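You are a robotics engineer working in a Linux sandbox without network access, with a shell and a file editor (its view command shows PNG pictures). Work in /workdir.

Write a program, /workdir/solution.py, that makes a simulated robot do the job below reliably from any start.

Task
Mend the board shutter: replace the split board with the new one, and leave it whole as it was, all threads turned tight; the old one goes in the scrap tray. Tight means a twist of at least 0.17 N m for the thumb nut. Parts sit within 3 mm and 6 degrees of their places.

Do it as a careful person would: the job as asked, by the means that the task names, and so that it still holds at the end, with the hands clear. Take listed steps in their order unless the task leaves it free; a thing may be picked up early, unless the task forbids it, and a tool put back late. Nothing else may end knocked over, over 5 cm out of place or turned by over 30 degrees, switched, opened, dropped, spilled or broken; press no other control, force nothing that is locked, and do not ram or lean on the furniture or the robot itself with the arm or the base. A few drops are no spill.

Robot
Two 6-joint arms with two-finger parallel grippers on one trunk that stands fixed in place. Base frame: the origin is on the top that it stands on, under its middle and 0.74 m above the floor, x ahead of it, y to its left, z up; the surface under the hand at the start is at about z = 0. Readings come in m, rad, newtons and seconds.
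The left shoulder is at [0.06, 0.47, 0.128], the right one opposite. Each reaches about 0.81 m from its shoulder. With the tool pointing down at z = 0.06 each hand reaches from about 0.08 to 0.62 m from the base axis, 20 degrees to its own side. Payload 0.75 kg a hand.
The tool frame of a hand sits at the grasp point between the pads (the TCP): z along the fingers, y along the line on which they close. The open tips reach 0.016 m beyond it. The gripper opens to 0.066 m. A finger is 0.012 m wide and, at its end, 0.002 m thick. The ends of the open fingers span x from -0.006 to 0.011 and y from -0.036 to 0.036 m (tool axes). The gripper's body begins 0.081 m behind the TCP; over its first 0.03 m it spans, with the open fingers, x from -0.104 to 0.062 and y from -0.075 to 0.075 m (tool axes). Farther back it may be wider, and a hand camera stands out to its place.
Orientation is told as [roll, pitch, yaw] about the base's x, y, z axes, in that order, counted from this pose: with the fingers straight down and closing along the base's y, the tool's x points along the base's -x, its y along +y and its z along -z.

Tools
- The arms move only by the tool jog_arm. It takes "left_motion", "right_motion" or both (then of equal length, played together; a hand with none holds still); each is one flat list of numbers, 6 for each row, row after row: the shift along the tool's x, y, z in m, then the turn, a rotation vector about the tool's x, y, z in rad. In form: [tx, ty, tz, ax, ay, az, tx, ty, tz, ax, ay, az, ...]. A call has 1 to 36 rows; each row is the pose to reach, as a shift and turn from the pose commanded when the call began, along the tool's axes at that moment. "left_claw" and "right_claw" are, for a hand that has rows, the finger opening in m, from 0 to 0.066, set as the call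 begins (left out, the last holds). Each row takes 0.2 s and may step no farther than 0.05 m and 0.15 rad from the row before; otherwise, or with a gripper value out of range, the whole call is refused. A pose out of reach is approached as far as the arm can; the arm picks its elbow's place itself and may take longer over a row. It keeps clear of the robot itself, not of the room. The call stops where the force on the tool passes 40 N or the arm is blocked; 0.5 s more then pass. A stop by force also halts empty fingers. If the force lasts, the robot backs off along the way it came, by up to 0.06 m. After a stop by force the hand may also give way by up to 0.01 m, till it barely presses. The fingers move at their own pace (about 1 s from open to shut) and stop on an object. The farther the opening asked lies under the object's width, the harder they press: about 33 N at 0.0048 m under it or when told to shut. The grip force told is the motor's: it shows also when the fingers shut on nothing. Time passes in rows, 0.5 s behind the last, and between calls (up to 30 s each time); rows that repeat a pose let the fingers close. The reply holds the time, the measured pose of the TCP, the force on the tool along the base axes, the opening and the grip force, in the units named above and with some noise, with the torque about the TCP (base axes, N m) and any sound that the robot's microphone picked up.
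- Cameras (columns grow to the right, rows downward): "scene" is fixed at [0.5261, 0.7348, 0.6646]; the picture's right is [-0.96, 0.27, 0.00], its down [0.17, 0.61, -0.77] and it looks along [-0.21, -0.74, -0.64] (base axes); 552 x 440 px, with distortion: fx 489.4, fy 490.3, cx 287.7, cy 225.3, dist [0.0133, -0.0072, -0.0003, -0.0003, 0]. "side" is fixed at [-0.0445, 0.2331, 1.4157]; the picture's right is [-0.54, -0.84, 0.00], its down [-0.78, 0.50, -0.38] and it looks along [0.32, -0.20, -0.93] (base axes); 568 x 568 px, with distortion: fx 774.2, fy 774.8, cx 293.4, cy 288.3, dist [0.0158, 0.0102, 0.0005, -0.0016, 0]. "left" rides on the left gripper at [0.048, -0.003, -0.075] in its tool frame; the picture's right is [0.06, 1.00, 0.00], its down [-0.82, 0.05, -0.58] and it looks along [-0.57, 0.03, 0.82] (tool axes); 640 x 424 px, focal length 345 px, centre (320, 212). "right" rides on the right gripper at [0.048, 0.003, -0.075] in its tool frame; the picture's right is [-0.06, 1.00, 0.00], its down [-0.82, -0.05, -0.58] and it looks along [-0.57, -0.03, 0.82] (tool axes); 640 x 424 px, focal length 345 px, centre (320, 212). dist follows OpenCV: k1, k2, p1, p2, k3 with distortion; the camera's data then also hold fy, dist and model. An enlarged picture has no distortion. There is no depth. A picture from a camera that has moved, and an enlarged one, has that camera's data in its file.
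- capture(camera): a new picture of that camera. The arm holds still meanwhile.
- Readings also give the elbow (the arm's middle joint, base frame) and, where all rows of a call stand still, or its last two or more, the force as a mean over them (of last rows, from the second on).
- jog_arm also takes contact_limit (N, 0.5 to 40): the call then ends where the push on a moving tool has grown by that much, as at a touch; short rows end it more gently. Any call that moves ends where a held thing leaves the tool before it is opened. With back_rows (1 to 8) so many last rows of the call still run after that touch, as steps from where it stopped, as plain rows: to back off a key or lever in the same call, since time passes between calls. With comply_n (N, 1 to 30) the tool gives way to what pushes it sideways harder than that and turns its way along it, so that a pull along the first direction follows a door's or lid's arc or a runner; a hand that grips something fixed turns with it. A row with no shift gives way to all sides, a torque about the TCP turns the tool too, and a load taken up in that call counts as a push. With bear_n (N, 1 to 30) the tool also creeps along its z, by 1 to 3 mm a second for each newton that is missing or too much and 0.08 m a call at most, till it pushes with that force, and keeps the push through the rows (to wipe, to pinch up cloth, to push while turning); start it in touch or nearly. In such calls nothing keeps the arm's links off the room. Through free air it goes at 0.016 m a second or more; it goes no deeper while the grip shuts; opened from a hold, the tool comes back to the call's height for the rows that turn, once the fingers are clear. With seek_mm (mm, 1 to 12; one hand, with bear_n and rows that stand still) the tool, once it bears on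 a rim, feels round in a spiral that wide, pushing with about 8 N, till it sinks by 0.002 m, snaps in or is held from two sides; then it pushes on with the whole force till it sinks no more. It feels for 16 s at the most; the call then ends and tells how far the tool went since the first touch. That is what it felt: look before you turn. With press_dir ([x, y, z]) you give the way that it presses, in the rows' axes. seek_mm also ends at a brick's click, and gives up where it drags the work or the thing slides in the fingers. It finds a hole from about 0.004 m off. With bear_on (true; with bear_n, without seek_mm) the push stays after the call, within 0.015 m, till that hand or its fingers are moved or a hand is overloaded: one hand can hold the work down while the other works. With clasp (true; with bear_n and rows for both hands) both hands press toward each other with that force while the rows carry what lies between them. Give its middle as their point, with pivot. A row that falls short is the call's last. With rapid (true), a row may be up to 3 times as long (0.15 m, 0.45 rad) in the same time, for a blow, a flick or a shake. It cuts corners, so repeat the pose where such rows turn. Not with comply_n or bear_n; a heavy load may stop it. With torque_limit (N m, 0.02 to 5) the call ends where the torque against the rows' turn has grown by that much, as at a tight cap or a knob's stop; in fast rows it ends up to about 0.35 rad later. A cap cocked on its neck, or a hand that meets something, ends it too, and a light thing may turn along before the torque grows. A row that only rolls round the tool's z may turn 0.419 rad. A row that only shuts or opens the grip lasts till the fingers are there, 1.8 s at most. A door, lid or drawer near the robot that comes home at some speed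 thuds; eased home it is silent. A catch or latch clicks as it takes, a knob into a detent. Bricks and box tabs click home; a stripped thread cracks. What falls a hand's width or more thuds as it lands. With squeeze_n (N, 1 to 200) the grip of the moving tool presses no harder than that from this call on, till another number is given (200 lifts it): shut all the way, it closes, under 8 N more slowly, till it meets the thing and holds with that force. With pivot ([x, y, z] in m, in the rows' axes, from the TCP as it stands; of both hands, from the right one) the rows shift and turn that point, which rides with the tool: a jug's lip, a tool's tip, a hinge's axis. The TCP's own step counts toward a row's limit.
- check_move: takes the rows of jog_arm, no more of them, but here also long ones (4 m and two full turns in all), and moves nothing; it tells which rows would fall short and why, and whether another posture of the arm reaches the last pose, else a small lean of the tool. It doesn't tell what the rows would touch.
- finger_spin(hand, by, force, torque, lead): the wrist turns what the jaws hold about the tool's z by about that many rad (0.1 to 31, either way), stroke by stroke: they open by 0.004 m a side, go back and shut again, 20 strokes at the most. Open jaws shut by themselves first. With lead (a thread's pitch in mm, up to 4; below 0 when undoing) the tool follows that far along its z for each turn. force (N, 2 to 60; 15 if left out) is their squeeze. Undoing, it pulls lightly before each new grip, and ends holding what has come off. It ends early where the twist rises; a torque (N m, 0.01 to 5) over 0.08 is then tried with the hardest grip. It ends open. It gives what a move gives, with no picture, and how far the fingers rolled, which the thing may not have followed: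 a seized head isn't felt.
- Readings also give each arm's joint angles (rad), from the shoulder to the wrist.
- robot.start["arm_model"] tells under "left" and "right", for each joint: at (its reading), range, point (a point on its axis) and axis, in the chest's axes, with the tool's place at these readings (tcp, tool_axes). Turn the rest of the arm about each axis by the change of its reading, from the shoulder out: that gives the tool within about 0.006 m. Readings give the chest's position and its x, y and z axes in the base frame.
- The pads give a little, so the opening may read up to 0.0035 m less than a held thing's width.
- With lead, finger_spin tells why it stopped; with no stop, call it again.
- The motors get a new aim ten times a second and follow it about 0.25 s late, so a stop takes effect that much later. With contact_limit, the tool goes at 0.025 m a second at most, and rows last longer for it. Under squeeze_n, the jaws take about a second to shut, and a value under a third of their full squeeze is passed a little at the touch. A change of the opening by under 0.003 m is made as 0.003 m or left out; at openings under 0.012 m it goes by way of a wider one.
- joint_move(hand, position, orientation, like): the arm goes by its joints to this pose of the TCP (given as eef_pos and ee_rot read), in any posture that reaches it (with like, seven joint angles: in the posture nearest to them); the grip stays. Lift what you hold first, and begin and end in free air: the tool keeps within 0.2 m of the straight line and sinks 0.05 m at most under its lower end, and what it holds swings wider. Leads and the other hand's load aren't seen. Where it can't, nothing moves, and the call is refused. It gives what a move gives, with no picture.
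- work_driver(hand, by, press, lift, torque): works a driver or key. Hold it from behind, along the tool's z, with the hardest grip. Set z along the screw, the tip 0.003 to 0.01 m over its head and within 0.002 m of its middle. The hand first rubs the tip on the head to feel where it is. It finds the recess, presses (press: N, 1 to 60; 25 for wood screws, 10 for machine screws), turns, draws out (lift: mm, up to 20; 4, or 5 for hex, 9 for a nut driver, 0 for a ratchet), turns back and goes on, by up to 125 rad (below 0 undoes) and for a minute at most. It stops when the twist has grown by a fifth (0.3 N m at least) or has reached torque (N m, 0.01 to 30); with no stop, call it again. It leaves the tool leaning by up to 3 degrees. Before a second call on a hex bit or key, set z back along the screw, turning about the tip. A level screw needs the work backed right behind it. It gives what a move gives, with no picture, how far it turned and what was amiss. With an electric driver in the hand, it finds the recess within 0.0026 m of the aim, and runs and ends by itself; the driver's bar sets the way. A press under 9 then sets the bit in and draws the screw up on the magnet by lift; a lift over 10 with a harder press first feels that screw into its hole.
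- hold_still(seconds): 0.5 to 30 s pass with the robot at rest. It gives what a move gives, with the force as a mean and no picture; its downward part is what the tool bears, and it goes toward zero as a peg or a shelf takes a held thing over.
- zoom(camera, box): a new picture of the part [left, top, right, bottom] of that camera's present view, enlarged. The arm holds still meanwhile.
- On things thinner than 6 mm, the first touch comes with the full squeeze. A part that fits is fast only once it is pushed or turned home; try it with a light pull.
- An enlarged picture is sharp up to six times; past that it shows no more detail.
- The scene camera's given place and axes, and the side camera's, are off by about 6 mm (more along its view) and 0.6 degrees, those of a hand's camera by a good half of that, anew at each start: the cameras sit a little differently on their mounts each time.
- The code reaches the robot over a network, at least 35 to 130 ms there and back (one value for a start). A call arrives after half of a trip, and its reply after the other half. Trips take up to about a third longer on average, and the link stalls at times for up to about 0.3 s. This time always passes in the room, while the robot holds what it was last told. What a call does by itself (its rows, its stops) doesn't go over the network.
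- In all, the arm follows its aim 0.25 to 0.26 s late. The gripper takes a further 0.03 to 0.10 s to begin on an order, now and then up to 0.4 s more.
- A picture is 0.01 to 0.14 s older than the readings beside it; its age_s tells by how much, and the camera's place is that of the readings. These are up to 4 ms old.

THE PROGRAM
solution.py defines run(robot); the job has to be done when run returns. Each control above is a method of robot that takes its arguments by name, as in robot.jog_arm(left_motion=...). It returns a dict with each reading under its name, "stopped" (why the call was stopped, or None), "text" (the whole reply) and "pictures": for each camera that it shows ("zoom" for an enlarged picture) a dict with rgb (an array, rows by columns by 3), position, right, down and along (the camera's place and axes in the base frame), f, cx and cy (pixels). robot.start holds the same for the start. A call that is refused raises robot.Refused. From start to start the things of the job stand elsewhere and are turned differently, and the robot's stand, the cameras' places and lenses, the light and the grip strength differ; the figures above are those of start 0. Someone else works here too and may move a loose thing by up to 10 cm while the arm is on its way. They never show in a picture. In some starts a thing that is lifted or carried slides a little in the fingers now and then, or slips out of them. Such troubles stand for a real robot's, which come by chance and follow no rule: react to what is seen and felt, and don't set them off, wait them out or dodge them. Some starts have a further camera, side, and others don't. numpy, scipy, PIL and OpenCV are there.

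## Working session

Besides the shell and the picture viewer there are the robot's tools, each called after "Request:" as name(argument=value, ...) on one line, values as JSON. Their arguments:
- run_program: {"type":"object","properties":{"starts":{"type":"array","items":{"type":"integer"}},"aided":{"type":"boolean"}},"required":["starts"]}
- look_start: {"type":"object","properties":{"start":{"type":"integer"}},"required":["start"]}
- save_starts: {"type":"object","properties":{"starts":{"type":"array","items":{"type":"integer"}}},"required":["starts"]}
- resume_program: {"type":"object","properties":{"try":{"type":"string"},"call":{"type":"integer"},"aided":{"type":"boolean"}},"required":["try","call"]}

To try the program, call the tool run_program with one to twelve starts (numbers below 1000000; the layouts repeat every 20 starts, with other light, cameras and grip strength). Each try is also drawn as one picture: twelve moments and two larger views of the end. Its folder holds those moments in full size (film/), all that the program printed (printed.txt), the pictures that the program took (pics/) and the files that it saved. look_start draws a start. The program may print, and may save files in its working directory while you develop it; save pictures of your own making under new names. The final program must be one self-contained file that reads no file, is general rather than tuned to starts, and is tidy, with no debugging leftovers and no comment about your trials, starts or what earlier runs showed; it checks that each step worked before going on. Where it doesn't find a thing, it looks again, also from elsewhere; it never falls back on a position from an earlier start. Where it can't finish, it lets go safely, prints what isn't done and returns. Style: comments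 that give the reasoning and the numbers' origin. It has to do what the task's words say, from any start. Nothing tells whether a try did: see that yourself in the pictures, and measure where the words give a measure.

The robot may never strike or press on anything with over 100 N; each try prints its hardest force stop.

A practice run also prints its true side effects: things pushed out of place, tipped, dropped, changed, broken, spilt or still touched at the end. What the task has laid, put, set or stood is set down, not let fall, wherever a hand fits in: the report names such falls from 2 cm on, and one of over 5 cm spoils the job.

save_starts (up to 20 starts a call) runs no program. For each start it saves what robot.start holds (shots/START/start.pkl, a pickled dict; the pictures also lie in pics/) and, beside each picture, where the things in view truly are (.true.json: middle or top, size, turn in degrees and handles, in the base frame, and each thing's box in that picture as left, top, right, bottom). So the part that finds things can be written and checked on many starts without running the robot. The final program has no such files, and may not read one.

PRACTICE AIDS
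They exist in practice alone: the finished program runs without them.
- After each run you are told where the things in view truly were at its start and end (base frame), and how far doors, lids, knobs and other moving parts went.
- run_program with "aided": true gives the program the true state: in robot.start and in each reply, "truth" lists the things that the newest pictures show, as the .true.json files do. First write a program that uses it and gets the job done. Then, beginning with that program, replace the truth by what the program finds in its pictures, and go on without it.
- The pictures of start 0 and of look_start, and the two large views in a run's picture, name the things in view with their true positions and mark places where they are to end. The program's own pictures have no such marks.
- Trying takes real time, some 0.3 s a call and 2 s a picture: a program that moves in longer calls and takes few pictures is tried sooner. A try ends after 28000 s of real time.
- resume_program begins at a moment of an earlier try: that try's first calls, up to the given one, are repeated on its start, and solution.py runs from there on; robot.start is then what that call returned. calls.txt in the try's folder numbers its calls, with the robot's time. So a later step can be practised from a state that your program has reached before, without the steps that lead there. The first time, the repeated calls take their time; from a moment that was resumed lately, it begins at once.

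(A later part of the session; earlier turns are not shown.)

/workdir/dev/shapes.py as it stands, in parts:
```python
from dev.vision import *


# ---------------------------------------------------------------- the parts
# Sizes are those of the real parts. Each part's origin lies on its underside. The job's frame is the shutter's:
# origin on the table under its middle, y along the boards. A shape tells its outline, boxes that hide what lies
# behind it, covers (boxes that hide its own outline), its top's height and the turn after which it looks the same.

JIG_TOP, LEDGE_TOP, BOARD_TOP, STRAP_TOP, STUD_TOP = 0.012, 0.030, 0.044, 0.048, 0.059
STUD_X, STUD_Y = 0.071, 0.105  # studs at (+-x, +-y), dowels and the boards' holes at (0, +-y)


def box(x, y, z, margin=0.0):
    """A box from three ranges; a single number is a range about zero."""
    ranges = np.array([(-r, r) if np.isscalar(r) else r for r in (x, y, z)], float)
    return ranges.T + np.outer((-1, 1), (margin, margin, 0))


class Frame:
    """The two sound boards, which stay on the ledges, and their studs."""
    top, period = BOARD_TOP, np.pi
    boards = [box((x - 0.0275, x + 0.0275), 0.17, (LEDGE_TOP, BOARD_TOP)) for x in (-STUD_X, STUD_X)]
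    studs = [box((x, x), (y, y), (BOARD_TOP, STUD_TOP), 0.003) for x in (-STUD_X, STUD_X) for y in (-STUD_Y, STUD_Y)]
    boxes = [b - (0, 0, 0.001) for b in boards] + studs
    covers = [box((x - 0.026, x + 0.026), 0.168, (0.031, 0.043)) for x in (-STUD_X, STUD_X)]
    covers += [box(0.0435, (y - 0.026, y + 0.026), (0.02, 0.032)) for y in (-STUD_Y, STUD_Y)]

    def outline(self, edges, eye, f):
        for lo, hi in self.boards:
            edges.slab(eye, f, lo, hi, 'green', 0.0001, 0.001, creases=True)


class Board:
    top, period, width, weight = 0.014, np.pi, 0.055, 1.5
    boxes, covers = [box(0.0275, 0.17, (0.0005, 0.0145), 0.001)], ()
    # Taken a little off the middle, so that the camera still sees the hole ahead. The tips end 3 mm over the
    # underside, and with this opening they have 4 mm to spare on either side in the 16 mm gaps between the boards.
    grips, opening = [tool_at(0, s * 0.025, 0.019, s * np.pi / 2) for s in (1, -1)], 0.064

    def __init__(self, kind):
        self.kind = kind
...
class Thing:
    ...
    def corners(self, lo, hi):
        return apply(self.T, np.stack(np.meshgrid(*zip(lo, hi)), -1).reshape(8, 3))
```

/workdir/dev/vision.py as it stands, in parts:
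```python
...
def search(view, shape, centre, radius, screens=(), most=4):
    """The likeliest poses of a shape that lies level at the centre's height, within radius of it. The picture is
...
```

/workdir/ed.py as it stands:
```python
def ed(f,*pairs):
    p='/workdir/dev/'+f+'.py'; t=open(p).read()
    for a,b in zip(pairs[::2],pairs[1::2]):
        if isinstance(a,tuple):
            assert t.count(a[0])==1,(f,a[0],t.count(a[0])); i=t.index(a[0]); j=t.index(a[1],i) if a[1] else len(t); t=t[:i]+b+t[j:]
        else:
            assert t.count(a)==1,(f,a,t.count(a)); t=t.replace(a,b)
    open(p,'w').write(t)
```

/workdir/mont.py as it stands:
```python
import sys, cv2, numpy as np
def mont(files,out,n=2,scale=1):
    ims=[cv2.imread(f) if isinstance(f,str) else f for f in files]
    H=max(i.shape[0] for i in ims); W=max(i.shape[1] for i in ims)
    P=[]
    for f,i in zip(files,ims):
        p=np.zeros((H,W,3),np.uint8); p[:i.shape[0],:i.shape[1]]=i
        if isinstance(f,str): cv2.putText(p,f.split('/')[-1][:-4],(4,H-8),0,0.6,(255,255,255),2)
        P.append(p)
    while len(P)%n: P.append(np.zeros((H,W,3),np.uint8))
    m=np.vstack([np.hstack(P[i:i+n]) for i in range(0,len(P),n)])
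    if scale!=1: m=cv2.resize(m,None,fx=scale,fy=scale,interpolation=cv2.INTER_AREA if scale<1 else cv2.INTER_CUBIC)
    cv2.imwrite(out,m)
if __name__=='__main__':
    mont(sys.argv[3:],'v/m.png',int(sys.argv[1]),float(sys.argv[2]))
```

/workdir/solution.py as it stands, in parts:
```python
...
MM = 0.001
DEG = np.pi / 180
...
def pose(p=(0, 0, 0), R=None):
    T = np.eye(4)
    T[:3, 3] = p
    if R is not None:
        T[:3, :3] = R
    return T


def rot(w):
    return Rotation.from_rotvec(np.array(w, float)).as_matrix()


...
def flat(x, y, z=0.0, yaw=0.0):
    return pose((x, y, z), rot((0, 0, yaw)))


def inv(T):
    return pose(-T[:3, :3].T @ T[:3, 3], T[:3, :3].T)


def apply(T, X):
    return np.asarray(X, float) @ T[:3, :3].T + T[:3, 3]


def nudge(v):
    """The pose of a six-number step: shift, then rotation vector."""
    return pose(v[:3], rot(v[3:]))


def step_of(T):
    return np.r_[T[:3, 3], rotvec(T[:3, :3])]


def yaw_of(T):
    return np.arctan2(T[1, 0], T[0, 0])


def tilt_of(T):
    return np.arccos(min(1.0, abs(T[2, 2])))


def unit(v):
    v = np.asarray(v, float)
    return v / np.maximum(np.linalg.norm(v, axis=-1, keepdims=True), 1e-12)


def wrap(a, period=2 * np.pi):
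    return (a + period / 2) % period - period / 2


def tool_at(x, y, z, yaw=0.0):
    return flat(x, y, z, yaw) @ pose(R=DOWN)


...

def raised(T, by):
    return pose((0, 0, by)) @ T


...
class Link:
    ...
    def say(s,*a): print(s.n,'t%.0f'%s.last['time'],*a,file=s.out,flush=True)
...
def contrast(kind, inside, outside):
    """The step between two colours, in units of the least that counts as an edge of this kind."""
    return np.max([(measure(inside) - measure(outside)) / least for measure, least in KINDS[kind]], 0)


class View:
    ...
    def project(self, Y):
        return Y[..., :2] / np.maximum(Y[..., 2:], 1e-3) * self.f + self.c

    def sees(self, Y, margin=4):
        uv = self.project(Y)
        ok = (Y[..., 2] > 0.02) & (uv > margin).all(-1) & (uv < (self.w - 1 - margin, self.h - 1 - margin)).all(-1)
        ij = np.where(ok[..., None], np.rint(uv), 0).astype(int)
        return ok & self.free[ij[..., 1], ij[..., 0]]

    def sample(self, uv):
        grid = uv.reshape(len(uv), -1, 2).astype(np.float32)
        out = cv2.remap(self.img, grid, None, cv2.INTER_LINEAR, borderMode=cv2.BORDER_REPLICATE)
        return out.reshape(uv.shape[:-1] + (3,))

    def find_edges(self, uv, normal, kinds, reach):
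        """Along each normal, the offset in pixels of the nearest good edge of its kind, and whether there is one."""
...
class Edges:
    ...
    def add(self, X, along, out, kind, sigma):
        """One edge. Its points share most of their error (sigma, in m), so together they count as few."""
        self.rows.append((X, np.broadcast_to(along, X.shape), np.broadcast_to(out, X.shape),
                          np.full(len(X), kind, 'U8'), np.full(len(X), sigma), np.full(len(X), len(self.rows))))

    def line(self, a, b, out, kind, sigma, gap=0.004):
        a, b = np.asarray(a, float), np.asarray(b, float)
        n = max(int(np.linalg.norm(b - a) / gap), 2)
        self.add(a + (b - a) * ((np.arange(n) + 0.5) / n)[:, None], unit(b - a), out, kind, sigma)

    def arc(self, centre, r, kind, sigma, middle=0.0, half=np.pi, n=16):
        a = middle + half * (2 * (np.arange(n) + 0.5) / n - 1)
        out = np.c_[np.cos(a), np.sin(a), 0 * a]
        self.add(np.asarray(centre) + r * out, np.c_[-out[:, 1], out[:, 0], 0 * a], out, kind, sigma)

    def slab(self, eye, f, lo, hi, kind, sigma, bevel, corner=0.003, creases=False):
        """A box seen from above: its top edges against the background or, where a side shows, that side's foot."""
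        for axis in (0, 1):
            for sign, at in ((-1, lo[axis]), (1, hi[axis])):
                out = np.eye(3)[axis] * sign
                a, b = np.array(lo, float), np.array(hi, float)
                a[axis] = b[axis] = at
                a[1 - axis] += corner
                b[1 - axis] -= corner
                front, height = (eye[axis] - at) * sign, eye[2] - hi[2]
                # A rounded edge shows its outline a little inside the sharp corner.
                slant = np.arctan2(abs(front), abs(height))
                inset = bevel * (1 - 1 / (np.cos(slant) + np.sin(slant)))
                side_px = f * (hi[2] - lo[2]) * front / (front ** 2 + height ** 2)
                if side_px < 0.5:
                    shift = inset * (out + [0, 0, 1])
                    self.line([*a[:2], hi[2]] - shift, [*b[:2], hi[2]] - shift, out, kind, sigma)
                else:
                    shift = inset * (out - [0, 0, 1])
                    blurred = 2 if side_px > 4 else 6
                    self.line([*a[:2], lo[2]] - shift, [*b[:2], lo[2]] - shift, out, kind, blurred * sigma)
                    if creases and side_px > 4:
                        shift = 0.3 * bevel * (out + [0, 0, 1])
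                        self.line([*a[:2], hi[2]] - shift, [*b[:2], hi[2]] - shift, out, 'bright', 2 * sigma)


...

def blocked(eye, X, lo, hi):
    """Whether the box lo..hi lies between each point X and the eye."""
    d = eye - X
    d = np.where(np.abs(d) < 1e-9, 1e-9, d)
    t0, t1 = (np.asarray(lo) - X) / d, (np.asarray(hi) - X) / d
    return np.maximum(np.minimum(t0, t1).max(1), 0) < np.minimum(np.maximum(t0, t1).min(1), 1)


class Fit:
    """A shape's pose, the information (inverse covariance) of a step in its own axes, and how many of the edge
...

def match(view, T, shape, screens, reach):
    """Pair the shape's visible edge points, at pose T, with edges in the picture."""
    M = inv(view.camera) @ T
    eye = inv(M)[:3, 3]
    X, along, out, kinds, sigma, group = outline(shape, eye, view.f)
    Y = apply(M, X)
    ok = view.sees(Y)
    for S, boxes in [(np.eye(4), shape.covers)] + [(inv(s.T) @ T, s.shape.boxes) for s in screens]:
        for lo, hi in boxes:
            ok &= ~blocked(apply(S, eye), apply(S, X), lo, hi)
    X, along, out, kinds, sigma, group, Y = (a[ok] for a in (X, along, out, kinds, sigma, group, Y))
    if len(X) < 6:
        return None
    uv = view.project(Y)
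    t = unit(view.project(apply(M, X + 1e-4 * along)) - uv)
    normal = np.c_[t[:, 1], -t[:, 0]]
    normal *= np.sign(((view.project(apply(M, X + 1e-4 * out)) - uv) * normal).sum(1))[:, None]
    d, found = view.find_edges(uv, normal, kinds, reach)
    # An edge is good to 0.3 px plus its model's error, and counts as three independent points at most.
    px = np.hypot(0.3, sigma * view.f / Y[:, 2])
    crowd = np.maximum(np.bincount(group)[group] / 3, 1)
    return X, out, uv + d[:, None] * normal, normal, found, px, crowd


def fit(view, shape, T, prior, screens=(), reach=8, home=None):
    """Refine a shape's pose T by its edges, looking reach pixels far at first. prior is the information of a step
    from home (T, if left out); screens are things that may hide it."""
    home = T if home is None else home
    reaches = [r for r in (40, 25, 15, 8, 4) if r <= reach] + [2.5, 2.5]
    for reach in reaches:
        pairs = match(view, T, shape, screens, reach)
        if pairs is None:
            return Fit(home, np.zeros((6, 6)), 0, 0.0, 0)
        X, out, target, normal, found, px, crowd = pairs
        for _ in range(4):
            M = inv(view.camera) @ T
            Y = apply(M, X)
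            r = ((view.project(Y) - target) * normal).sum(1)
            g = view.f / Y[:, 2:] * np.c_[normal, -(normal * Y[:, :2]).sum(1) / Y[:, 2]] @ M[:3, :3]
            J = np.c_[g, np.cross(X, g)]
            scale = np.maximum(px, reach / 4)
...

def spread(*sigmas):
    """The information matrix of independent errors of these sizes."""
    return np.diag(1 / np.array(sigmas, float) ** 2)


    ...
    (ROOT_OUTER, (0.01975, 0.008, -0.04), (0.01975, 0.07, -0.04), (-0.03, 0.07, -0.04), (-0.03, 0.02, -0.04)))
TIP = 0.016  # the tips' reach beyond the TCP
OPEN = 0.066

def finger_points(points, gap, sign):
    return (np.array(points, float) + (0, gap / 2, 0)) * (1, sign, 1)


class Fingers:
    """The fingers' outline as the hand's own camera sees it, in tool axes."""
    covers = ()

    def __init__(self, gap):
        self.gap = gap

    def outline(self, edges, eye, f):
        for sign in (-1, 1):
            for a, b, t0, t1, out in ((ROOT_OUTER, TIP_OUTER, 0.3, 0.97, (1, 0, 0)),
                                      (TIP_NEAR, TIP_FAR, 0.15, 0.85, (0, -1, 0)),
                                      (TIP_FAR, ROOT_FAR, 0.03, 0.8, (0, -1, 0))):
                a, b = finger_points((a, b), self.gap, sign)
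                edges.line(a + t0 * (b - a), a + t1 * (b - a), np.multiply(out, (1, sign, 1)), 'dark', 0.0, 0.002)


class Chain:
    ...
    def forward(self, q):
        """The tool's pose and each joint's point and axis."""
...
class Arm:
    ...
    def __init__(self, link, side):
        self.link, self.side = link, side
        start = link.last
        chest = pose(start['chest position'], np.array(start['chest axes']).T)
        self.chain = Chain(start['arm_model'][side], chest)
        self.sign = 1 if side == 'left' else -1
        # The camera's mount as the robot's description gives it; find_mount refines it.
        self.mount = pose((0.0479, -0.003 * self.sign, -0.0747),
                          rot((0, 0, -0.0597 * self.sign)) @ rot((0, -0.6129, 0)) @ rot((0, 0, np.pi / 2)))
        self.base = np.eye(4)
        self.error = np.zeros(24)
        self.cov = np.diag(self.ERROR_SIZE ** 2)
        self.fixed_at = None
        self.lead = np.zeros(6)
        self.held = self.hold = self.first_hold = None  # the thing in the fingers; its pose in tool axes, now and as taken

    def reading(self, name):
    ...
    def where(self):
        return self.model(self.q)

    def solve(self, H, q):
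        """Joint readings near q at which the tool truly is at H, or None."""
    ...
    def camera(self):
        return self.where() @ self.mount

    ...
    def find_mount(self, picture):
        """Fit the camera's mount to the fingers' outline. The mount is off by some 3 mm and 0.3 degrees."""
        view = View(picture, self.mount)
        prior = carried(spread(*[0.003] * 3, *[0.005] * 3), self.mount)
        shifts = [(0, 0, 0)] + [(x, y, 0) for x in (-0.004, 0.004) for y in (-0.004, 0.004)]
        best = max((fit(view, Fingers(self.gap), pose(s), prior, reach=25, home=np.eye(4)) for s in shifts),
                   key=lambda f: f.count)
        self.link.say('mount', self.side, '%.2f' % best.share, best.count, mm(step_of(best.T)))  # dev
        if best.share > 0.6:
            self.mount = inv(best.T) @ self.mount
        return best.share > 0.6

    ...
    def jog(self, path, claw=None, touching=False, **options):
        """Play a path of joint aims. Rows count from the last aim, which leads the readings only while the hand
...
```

View /workdir/v/m.png

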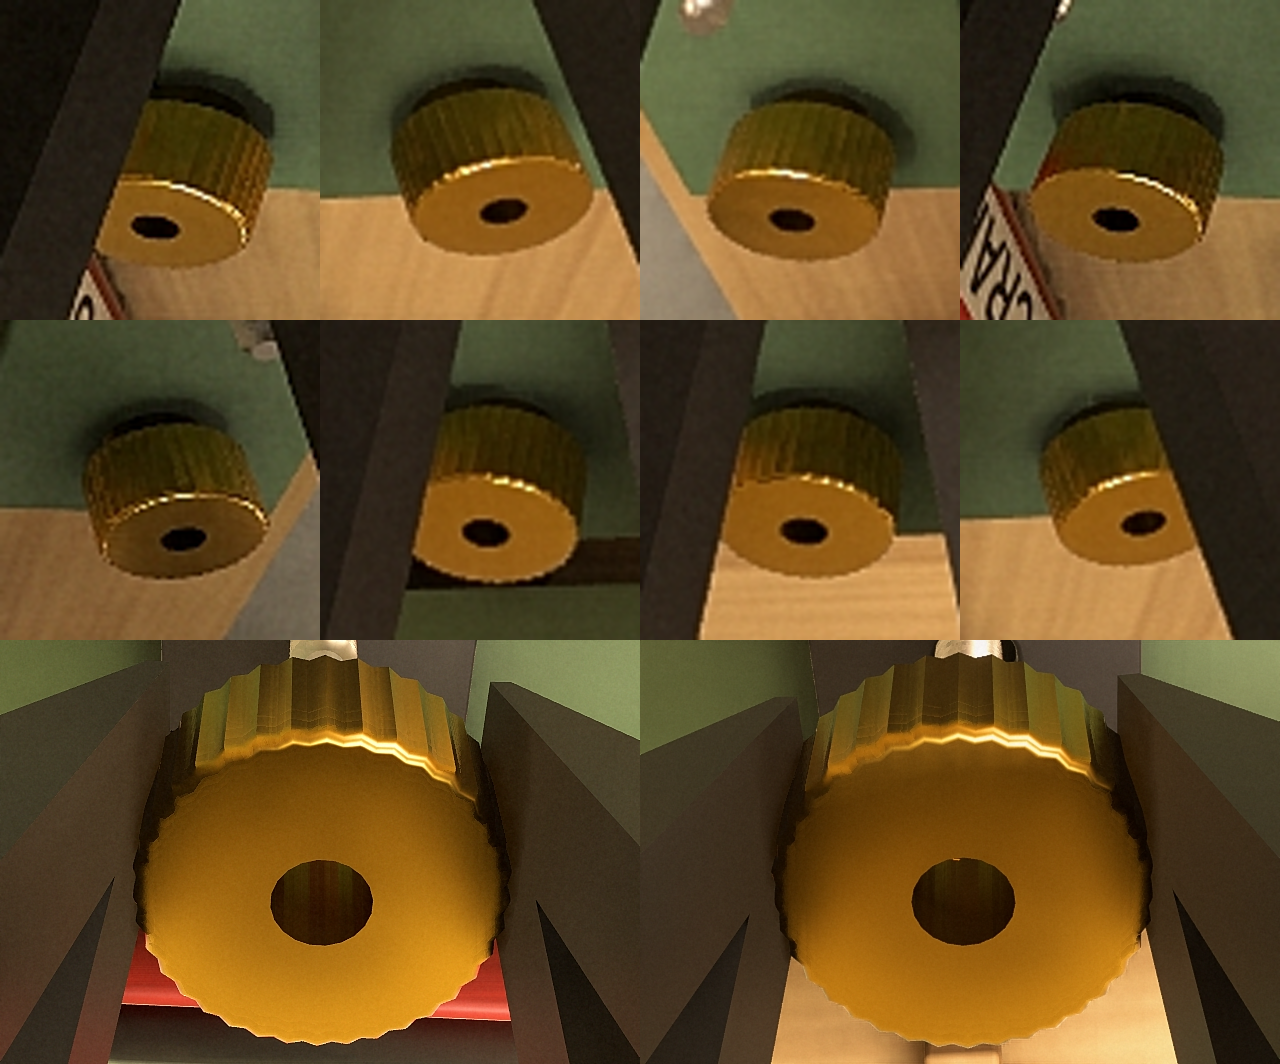

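```bash
cd /workdir; cat > /tmp/a.py <<'E'
import re,numpy as np
for s in (0,1,2,3,6,7,8,9,10,11):
    t=open(f'runs/013_start{s}/out.txt').read()
    out=[]
    for part in t.split('=====')[-4:]:
        free=[float(x) for x in re.findall(r'stroke turned \S+ \[.*?\] \S+ (\S+)',part)]
        turned=re.findall(r'stroke turned (\S+)',part)[-1]
        m=re.search(r'tight .*?\n (\[\[.*?\]\])',part,re.S)[1]
        rows=[list(map(int,r.split())) for r in re.findall(r'\[([-\d ]+)\]',m)]
        out.append('%s f%.2f %s d%d'%(turned,np.abs(free[:-1]).max(),rows[2],rows[0][-1]-rows[0][0]))
    print(s,' | '.join(out))
E
python3 - < /tmp/a.py
```

```text
0 37.83 f0.08 [240, 280, 320] d99 | 37.70 f0.07 [310, 280, 370] d97 | 37.63 f0.07 [200, 290, 320] d93 | 37.64 f0.06 [230, 280, 320] d86
1 37.69 f0.11 [240, 260, 320] d94 | 37.64 f0.12 [170, 260, 260, 300, 320] d190 | 37.65 f0.10 [260, 260, 280, 310, 380] d194 | 37.86 f0.09 [240, 340] d42
2 37.53 f0.11 [190, 230, 290, 280, 350] d189 | 37.70 f0.11 [260, 300, 320] d103 | 37.66 f0.08 [250, 250, 370] d93 | 37.73 f0.07 [250, 340] d51
3 37.74 f0.07 [250, 240, 330] d102 | 37.62 f0.08 [160, 220, 270, 290, 320] d192 | 37.65 f0.07 [250, 280, 330] d92 | 37.48 f0.10 [270, 300, 410] d85
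6 37.68 f0.07 [230, 230, 300, 360] d147 | 37.70 f0.07 [260, 340] d48 | 37.65 f0.09 [220, 250, 330] d98 | 37.46 f0.08 [260, 250, 350] d94
7 37.69 f0.09 [240, 280, 330] d98 | 37.67 f0.11 [240, 270, 340] d98 | 37.65 f0.10 [260, 290, 320] d94 | 37.69 f0.09 [220, 270, 280, 410] d143
8 37.71 f0.08 [240, 310, 330] d100 | 37.71 f0.08 [220, 300, 260, 400] d143 | 37.66 f0.07 [220, 270, 300, 370] d152 | 37.66 f0.06 [180, 270, 260, 380] d141
9 37.98 f0.08 [290, 350] d43 | 37.68 f0.10 [300, 280, 380] d96 | 37.65 f0.08 [260, 310, 310, 360] d146 | 37.47 f0.09 [270, 300, 340] d96
10 37.71 f0.10 [270, 350] d50 | 37.71 f0.11 [280, 280, 330] d98 | 37.67 f0.08 [240, 230, 300, 370] d145 | 37.68 f0.09 [220, 300, 290, 370] d147
11 37.74 f0.07 [280, 300, 340] d98 | 37.72 f0.08 [250, 290, 350] d94 | 37.65 f0.07 [260, 330] d53 | 37.75 f0.08 [240, 350] d42
```

```bash
cd /workdir; python3 mont.py 2 1 runs/013_start7/ov_270_look.jpg runs/013_start7/ov_247_look.jpg runs/013_start10/ov_246_look.jpg runs/013_start8/ov_221_look.jpg runs/013_start2/ov_176_look.jpg runs/013_start9/ov_056_look.jpg
```

```text
(no output)
```

View /workdir/v/m.png

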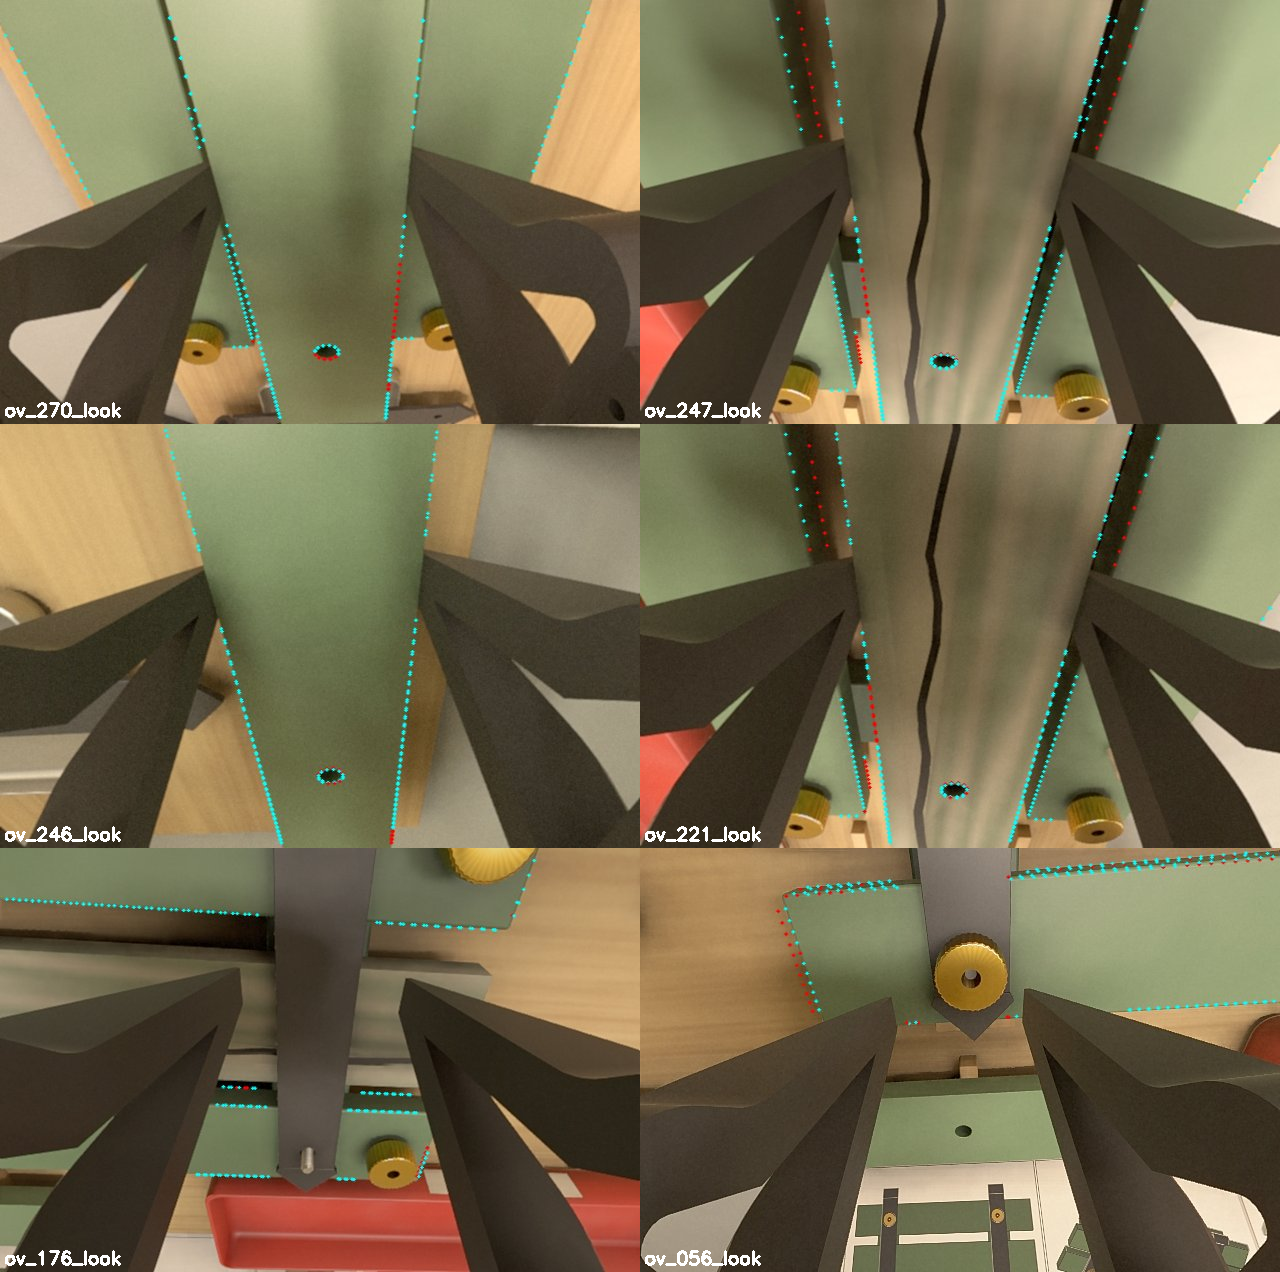

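```bash
cd /workdir; cp -r dev dev_v1; cp solution.py solution_v1.py; cat > /tmp/e.py <<'E'
from ed import ed
ed('geom',
'''def tilt_of(T):
    return np.arccos(min(1.0, abs(T[2, 2])))
''','''def tilt_of(T):
    return np.arccos(np.clip(T[2, 2], -1, 1))


def levelled(T):
    return flat(*T[:3, 3], yaw_of(T))


def near(A, B, shift, turn):
    """Whether two poses differ by less than this shift and this turn."""
    step = step_of(inv(A) @ B)
    return np.linalg.norm(step[:3]) < shift and np.linalg.norm(step[3:]) < turn
''',
'''def raised(T, by):
    return pose((0, 0, by)) @ T
''','''def lean_of(H):
    """The angle between a tool's fingers and straight down."""
    return np.pi - tilt_of(H)


def raised(T, by):
    return pose((0, 0, by)) @ T


def backed(H, by):
    return H @ pose((0, 0, -by))
''')
ed('vision',
('    def arc(self','    def slab('),'''    def ring(self, centre, r, kind, sigma, n=12):
        a = 2 * np.pi * (np.arange(n) + 0.5) / n
        out = np.c_[np.cos(a), np.sin(a), 0 * a]
        self.add(np.asarray(centre) + r * out, np.c_[-out[:, 1], out[:, 0], 0 * a], out, kind, sigma)

    def rod(self, eye, a, b, r, kind, sigma, n=24):
        """A cylinder's outline: two lines where the sight grazes it, the far rim of an end that shows and the
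        near rim of one that doesn't, which its shadow blurs."""
        a, b = np.asarray(a, float), np.asarray(b, float)
        axis = unit(b - a)
        aside = np.cross(axis, eye - a)
        v = unit(aside)
        u = np.cross(v, axis)
        half = np.arccos(min(r / max(np.linalg.norm(aside), 1e-6), 1))  # of the wall that faces the eye
        for end, way in ((a, -axis), (b, axis)):
            shows = (eye - end) @ way > 0
            middle, span, count = (np.pi, np.pi - half, n) if shows else (0, half, n // 2)
            if span > 0.3:
                angles = middle + span * (2 * (np.arange(count)[:, None] + 0.5) / count - 1)
                out = np.cos(angles) * u + np.sin(angles) * v
                self.add(end + r * out, np.cross(axis, out), out, kind, sigma if shows else 2.5 * sigma)
        for sign in (-1, 1) if half > 0.3 else ():
            out = np.cos(half) * u + sign * np.sin(half) * v
            self.line(a + r * out, b + r * out, out, kind, 2 * sigma)

    def omit(self, eye, lo, hi):
        """Drop the points so far whose line of sight meets this box, before them or behind."""
        shown = [~blocked(eye, 2 * row[0] - eye, lo, hi) for row in self.rows]
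        self.rows = [tuple(column[keep] for column in row) for row, keep in zip(self.rows, shown)]

''',
('def match(view','def spread('),'''def match(view, T, shape, screens, reach):
    """Pair the shape's visible edge points, at pose T, with edges in the picture."""
    M = inv(view.camera) @ T
    eye = inv(M)[:3, 3]
    X, along, out, kinds, sigma, group = outline(shape, eye, view.f)
    Y = apply(M, X)
    ok = view.sees(Y)
    for S, boxes in [(np.eye(4), shape.covers)] + [(inv(s.T) @ T, s.shape.boxes) for s in screens]:
        for lo, hi in boxes:
            ok &= ~blocked(apply(S, eye), apply(S, X), lo, hi)
    X, along, out, kinds, sigma, group, Y = (a[ok] for a in (X, along, out, kinds, sigma, group, Y))
    if len(X) < 6:
        return None
    uv = view.project(Y)
    t = unit(view.project(apply(M, X + 1e-4 * along)) - uv)
    normal = np.c_[t[:, 1], -t[:, 0]]
    normal *= np.sign(((view.project(apply(M, X + 1e-4 * out)) - uv) * normal).sum(1))[:, None]
    d, found = view.find_edges(uv, normal, kinds, reach)
    # An edge is good to 0.3 px plus its model's error, and counts as three independent points at most.
    px = np.hypot(0.3, sigma * view.f / Y[:, 2])
    crowd = np.maximum(np.bincount(group)[group] / 3, 1)
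    return (view, X, uv + d[:, None] * normal, normal), (out, found, px, crowd)


def misses(T, view, X, target, normal):
    """By how many pixels each point X misses its edge, followed by the change of that with a step of T."""
    M = inv(view.camera) @ T
    Y = apply(M, X)
    g = view.f / Y[:, 2:] * np.c_[normal, -(normal * Y[:, :2]).sum(1) / Y[:, 2]] @ M[:3, :3]
    return np.c_[((view.project(Y) - target) * normal).sum(1), g, np.cross(X, g)]


def fit(views, shape, T, prior, screens=(), reach=8, home=None):
    """Refine a shape's pose T by its edges, looking reach pixels far at first. prior is the information of a step
    from home (T, if left out); screens are things that may hide it."""
    home = T if home is None else home
    reaches = [r for r in (40, 25, 15, 8, 4) if r <= reach] + [2.5, 2.5]
    for reach in reaches:
        matches = [pairs for pairs in (match(view, T, shape, screens, reach) for view in views) if pairs]
        if not matches:
            return Fit(home, np.zeros((6, 6)), 0, 0.0, 0)
        out, found, px, crowd = map(np.concatenate, zip(*(facts for _, facts in matches)))
        scale = np.maximum(px, reach / 4)
        for _ in range(4):
            rows = np.concatenate([misses(T, *pairs) for pairs, _ in matches])
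            r, J = rows[:, 0], rows[:, 1:]
            w = found / (1 + (r / (1.5 * scale)) ** 2) ** 2 / (scale ** 2 * crowd)
            info = J.T @ (J * w[:, None])
            T = T @ nudge(-np.linalg.solve(info + prior, J.T @ (w * r) + prior @ step_of(inv(home) @ T)))
    good = found & (np.abs(r) < np.maximum(1.2, 2 * px))
    # A long thing that has slid along itself still matches most of its outline, so each way is judged by itself.
    facing = out[:, :2] ** 2
    shares = (good @ facing + 1) / (facing.sum(0) + 1.5)
    result = Fit(T, info, int(good.sum()), min(good.mean(), 1.15 * shares.min()), (good @ facing).min())
    result.debug = {id(p[0]): (p[0].project(apply(inv(p[0].camera) @ T, p[1])), p[2], g) for (p, _), g in zip(matches, np.split(good, np.cumsum([len(p[1]) for p, _ in matches])))}  # dev
    return result


def best_fit(views, shape, T, prior, screens=(), reach=8, home=None, tries=12):
    """A fit from T and, until one is clearly right, more of them from poses scattered as the prior allows."""
    home = T if home is None else home
    best = fit(views, shape, T, prior, screens, reach, home)
    for step in np.random.default_rng(0).multivariate_normal(np.zeros(6), np.linalg.inv(prior), tries):
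        if best.share > 0.85:
            break
        best = max(best, fit(views, shape, home @ nudge(step), prior, screens, reach, home), key=lambda f: f.merit)
    return best


def search(view, shape, centre, radius, screens=(), rolls=(), most=3):
    """The likeliest poses of a shape whose lowest point is at the centre's height, within radius of it: lying
    level, or rolled by one of these rotation vectors. The picture is laid flat on the plane of the shape's top,
    and the outline is slid and turned over it."""
    size = max(np.hypot(*np.abs(box).max(0)[:2]) for box in shape.boxes)
    cell = max(min(size / 12, 0.003), radius / 120)
    plane = centre[2] + shape.top
    n, pad = int(radius / cell), int(1.5 * size / cell) + 8
    ticks = np.arange(-n - pad, n + pad + 1) * cell
    ground = np.stack(np.meshgrid(centre[0] + ticks, centre[1] + ticks, [plane], indexing='ij'), -1)[:, :, 0]
    Y = apply(inv(view.camera), ground)
    colour = cv2.GaussianBlur(view.sample(view.project(Y)), (3, 3), 0.6)
    eye, seen = view.camera[:3, 3], view.sees(Y)
    for screen in screens:
        for lo, hi in screen.shape.boxes:
            seen[seen] = ~blocked(apply(inv(screen.T), eye), apply(inv(screen.T), ground[seen]), lo, hi)
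    seen = cv2.erode(np.uint8(seen), np.ones((5, 5))) > 0
    responses = {}

    def response(kind, k):
        # How much each cell looks like an edge that faces way k of 16; what is hidden counts as a weak maybe.
        if (kind, k) not in responses:
            d = np.rint(1.6 * np.array([np.cos(k * np.pi / 8), np.sin(k * np.pi / 8)])).astype(int)
            step = contrast(kind, np.roll(colour, d, (0, 1)), np.roll(colour, -d, (0, 1)))
            step = cv2.dilate(np.float32(np.clip(step / 2, -0.5, 1)), np.ones((2, 2)))
            responses[kind, k] = np.where(seen, step, np.float32(0.2))
        return responses[kind, k]

    def on_plane(X):
        return (eye + (X - eye) * (plane - eye[2]) / (X[:, 2:] - eye[2]) - centre)[:, :2]

    def scores(T):
        X, along, out, kinds = outline(shape, apply(inv(T), eye), 0)[:4]
        spots, along, out = (on_plane(apply(T, X + 1e-4 * d)) for d in (0, along, out))
        normal = (along - spots)[:, ::-1] * (1, -1)
        normal *= np.sign((normal * (out - spots)).sum(1))[:, None]
        offsets = np.clip(np.rint(spots / cell).astype(int) + pad, 0, 2 * pad)
        ways = np.rint(np.arctan2(normal[:, 1], normal[:, 0]) * 8 / np.pi).astype(int) % 16
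        some = range(0, len(X), len(X) // 90 + 1)
        total = np.zeros((2 * n + 1,) * 2, np.float32)
        for i in some:
            a, b = offsets[i]
            total += response(kinds[i], ways[i])[a:a + 2 * n + 1, b:b + 2 * n + 1]
        return total / len(some)

    poses = []
    for roll, period in [((0, 0, 0), shape.period)] + [(roll, 2 * np.pi) for roll in rolls]:
        lying = pose(R=rot(roll))
        lying = raised(lying, -min(apply(lying, corners(*box))[:, 2].min() for box in shape.boxes))
        turned = [flat(*centre, yaw) @ lying for yaw in np.arange(0, period + 1e-9, 1.5 * cell / size)]
        best, which = np.full((2 * n + 1,) * 2, -1.0, np.float32), np.zeros((2 * n + 1,) * 2, int)
        for k, T in enumerate(turned):
            score = scores(T)
            which[score > best] = k
            best = np.maximum(best, score)
        peaks = np.argwhere((best >= cv2.dilate(best, np.ones((7, 7)))) & (best > 0.25))
        for peak in sorted(peaks, key=lambda p: -best[tuple(p)])[:most]:
            poses.append((best[tuple(peak)], flat(*(peak - n) * cell) @ turned[which[tuple(peak)]]))
    return [T for _, T in sorted(poses, key=lambda scored: -scored[0])[:most + len(rolls)]]


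''',
'''def blocked(eye, X, lo, hi):''','''def corners(lo, hi):
    return np.stack(np.meshgrid(*zip(lo, hi)), -1).reshape(8, 3)


def blocked(eye, X, lo, hi):''')
open('/workdir/dev/shapes.py','w').write('''from dev.vision import *


# ---------------------------------------------------------------- the parts
# Sizes are those of the real parts. Each part's origin lies on its underside. The job's frame is the shutter's:
# origin on the table under its middle, y along the boards. A shape tells its outline, boxes that it fills, covers
# (boxes that hide its own outline), its top's height and the turn after which it looks the same (0 if round).
# A loose part also tells its weight in N, its grips, and rolls: ways in which it may lie after a fall.

JIG_TOP, LEDGE_TOP, BOARD_TOP, STRAP_TOP, STUD_TOP, DOWEL_TOP = 0.012, 0.030, 0.044, 0.048, 0.059, 0.040
STUD_X, STUD_Y = 0.071, 0.105  # studs at (+-x, +-y), dowels and the boards' holes at (0, +-y)
TIP = 0.016  # the fingertips' reach beyond the TCP


def box(x, y, z, margin=0.0):
    """A box from three ranges; a single number is a range about zero."""
    ranges = np.array([(-r, r) if np.isscalar(r) else r for r in (x, y, z)], float)
    return ranges.T + np.outer((-1, 1), (margin, margin, 0))


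class Grip:
    """A way to take a part: the tool's pose in its axes, its width between the pads, and a cost that is 0 for
    the best way. A round part may be taken with any spin about its axis."""

    def __init__(self, T, width, cost, spin=0.0):
        self.T, self.width, self.cost, self.spin = T, width, cost, spin
        self.opening = min(width + 0.012, 0.064)  # a board's fingers then have 4 mm to spare in the 16 mm gaps

    def aim(self, T):
        """The tool's pose for a part at T. A tilt under 0.06 rad is within what a picture gets wrong."""
        return (levelled(T) if tilt_of(T) < 0.06 else T) @ flat(0, 0, 0, self.spin) @ self.T


def bar_grips(axes, width, thickness, places, reaches):
    """Grips from each of a bar's four sides. axes lie in its middle with x along it; places along it and the tips'
    reaches past the near face are listed best first."""
    sizes = (width, thickness)
    return [Grip(axes @ pose(R=rot((side * np.pi / 2, 0, 0))) @ tool_at(x, 0, sizes[1 - side % 2] / 2 + TIP - reach),
                 sizes[side % 2], 40 * abs(x - places[0]) + rank)
            for side in range(4) for x in places for rank, reach in enumerate(reaches)]


class Frame:
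    """The two sound boards, which stay on the ledges, and their studs."""
    top, period, rolls = BOARD_TOP, np.pi, ()
    boards = [box((x - 0.0275, x + 0.0275), 0.17, (LEDGE_TOP, BOARD_TOP)) for x in (-STUD_X, STUD_X)]
    ledges = [box(0.0985, (y - 0.025, y + 0.025), (JIG_TOP, LEDGE_TOP)) for y in (-STUD_Y, STUD_Y)]
    studs = [box((x, x), (y, y), (BOARD_TOP, STUD_TOP), 0.003) for x in (-STUD_X, STUD_X) for y in (-STUD_Y, STUD_Y)]
    boxes = [b - (0, 0, 0.001) for b in boards + ledges] + studs
    covers = [box((x - 0.026, x + 0.026), 0.168, (0.031, 0.043)) for x in (-STUD_X, STUD_X)]
    covers += [box(0.0435, (y - 0.026, y + 0.026), (0.02, 0.032)) for y in (-STUD_Y, STUD_Y)]

    def outline(self, edges, eye, f):
        for lo, hi in self.boards:
            edges.slab(eye, f, lo, hi, 'green', 0.0001, 0.001, creases=True)


class Board:
    top, period, weight = 0.014, np.pi, 1.5
    rolls = [(0, angle, 0) for angle in (0.35, 0.7, 1.2)]
    boxes, covers = [box(0.0275, 0.17, (0.0005, 0.0145), 0.001)], ()
    # Best taken a little off the middle, so that the camera still sees the hole ahead.
    grips = [grip for yaw in (np.pi / 2, -np.pi / 2)
             for grip in bar_grips(flat(0, 0, 0.007, yaw), 0.055, 0.014, (0.025, 0.045, 0.005, -0.02), (0.011, 0.007))]

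    def __init__(self, kind):
        self.kind = kind

    def outline(self, edges, eye, f):
        edges.slab(eye, f, (-0.0275, -0.17, 0), (0.0275, 0.17, self.top), self.kind, 0.00015, 0.001)
        for y in (-STUD_Y, STUD_Y):
            edges.ring((0, y, self.top), 0.005, 'dark', 0.0003)


class Strap:
    """The origin lies midway between the holes, x runs from the barrel to the arrow head."""
    top, period, weight = 0.004, 2 * np.pi, 3.0
    rolls = [(angle, 0, 0) for angle in (-1.5, -1.0, -0.5, 0.5, 1.0, 1.5, np.pi)]
    boxes = [box((-0.128, 0.106), 0.017, (0.0005, 0.005), 0.001), box((-0.128, -0.11), 0.015, (0.0005, 0.018), 0.001)]
    covers = [box((-0.127, -0.111), 0.014, (0.005, 0.015))]
    # Best taken about where it balances; there the tips can reach 4 mm under it, into the gap between two boards.
    grips = bar_grips(flat(0, 0, 0.002), 0.030, 0.004, -0.0325 + np.array((0, 4, -4, 9, -9, 16, -16)) * MM, (0.008, 0.0055))

    def outline(self, edges, eye, f):
        edges.rod(eye, (-0.119, -0.015, 0.009), (-0.119, 0.015, 0.009), 0.009, 'iron', 0.0003, 8)
        edges.omit(eye, *box((-0.117, 0.1), 0.017, (-0.001, 0.005)))  # iron doesn't show against iron
        front, back = (self.top, 0) if eye[2] > self.top / 2 else (0, self.top)
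        for s in (-1, 1):
            for a, b in (((-0.108, 0.015), (0.082, 0.015)), ((0.090, 0.0155), (0.104, 0.002))):
                a, b = np.multiply((a, b), (1, s))
                out = np.r_[unit(((a - b)[1] * s, (b - a)[0] * s)), 0]
                z, sigma = (back, 0.0003) if (eye[:2] - a) @ out[:2] > 0 else (front, 0.0001)
                edges.line((*a, z), (*b, z), out, 'iron', sigma)
        for x in (-STUD_X, STUD_X):
            edges.ring((x, 0, front), 0.0038, 'rim', 0.0002, 10)


class Nut:
    """A knurled head on a narrower collar, 4 mm high."""
    top, period, weight = 0.016, 0, 0.5
    rolls = [(0, angle, 0) for angle in (0.7, np.pi / 2, 2.3, np.pi)]
    boxes, covers = [box(0.0125, 0.0125, (0.0005, 0.016), 0.001)], ()
    grips = [Grip(pose((0, 0, 0.01), rot((0, pitch * DEG, 0))) @ tool_at(0, 0, z), 0.0235, rank, spin * DEG)
             for pitch in (0, 30, -30, 60, -60, 90, -90, 120, -120, 150, -150)
             for spin in range(0, 360, 45) for rank, z in enumerate((0.0095, 0.0125))]

    def outline(self, edges, eye, f):
        edges.rod(eye, (0, 0, 0.004), (0, 0, 0.0153), 0.0123, 'gold', 0.00015)
        if not -0.02 < eye[2] < 0.036:  # seen from the side, the hole is a mere slit
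            edges.ring((0, 0, self.top * (eye[2] > 0)), 0.00333, 'dark', 0.0001)
        if eye[2] < 0.03:
            edges.ring((0, 0, 0), 0.009, 'rim', 0.0004)


def basin(x, y, height):
    """The floor and the walls of an open box."""
    walls = [box((s * x, s * x), y, (0, height), 0.002) for s in (-1, 1)]
    walls += [box(x, (s * y, s * y), (0, height), 0.002) for s in (-1, 1)]
    return [box(x, y, (0, 0.002))] + walls


class Tray:
    top, period, rolls = 0.030, np.pi, ()
    boxes, covers = basin(0.048, 0.1905, top), ()

    def outline(self, edges, eye, f):
        edges.slab(eye, f, (-0.05, -0.1925, 0), (0.05, 0.1925, self.top), 'red', 0.001, 0.003, 0.012)


class Dish:
    top, period, rolls = 0.014, np.pi / 2, ()
    boxes, covers = basin(0.058, 0.058, top), ()

    def outline(self, edges, eye, f):
        edges.slab(eye, f, (-0.06, -0.06, 0.006), (0.06, 0.06, self.top), 'steel', 0.001, 0.001, 0.012)


class Rests:
    """The two sticks on the jig that are meant for the straps."""
    top, period, rolls = 0.008, np.pi, ()
    boxes, covers = [box((x - 0.005, x + 0.005), 0.085, (0, 0.008)) for x in (-0.06, 0.06)], ()

    def outline(self, edges, eye, f):
        for lo, hi in self.boxes:
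            edges.slab(eye, 0, lo, hi, 'pale', 0.0005, 0, 0.001)


class Thing:
    """A part or fixture: its shape, its pose as last known (None while it isn't), its place in the shutter, and
    where it may be laid meanwhile: a support, and a spot in that support's axes."""

    def __init__(self, name, shape, place=None, support=None, spot=None):
        self.name, self.shape, self.place, self.support, self.spot = name, shape, place, support, spot
        self.T = None

    @property
    def rest(self):
        return self.support.T @ self.spot

    def points(self, T):
        """Points 10 mm apart at most all over the thing, were it at T."""
        grids = [np.meshgrid(*(np.linspace(a, b, int((b - a) / 0.01) + 2) for a, b in zip(*box))) for box in self.shape.boxes]
        return apply(T, np.concatenate([np.stack(grid, -1).reshape(-1, 3) for grid in grids]))

    def middle(self):
        return apply(self.T, (0, 0, self.shape.top / 2))
''')
ed('arm',
'''TIP = 0.016  # the tips' reach beyond the TCP
''','',
'''class Fingers:
''','''def hand_points(gap):
    """Points all over the fingers and on the front of the gripper's body, in tool axes."""
    tip = np.array([(x, y, TIP) for x in (-0.0016, 0.0034, 0.0084) for y in (0, 0.002)])
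    root = np.array([(x, y, -0.04) for x in (-0.0213, 0, 0.0198) for y in (0.005, 0.026)])
    finger = np.r_[np.linspace(tip, root, 15).reshape(-1, 3), [(x, 0.05, -0.05) for x in (-0.03, 0.02)]]
    body = [(x, y, -0.081) for x in np.linspace(-0.104, 0.062, 7) for y in np.linspace(-0.075, 0.075, 7)]
    return np.r_[finger_points(finger, gap, 1), finger_points(finger, gap, -1), body]


class Fingers:
''',
'''        self.held = self.hold = self.first_hold = None  # the thing in the fingers; its pose in tool axes, now and as taken
''','''        self.held = self.grasp = None  # the thing in the fingers, and the Grip that it was taken with
        self.hold = self.first_hold = None  # its pose in tool axes, now and as taken
''',
('''        shifts = [(0, 0, 0)]''','''        self.link.say('mount\''''),'''        best = best_fit([view], Fingers(self.gap), np.eye(4), prior, reach=25, tries=20)
''',
'''    def settle(self, H,''','''    def elbow_out(self, q):
        """How far the elbow stands out sideways beyond the shoulder, where there may be a wall."""
        points = self.chain.forward(q)[1]
        return (points[2, 1] - points[1, 1]) * self.sign

    def settle(self, H,''',
'''    def grip(self, claw, **options):
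        return self.jog([self.q + self.lead], claw, **options)''','''    def set_fingers(self, claw):
        self.jog([self.q + self.lead], claw)''')
E
python3 - < /tmp/e.py
```

```text
(no output)
```

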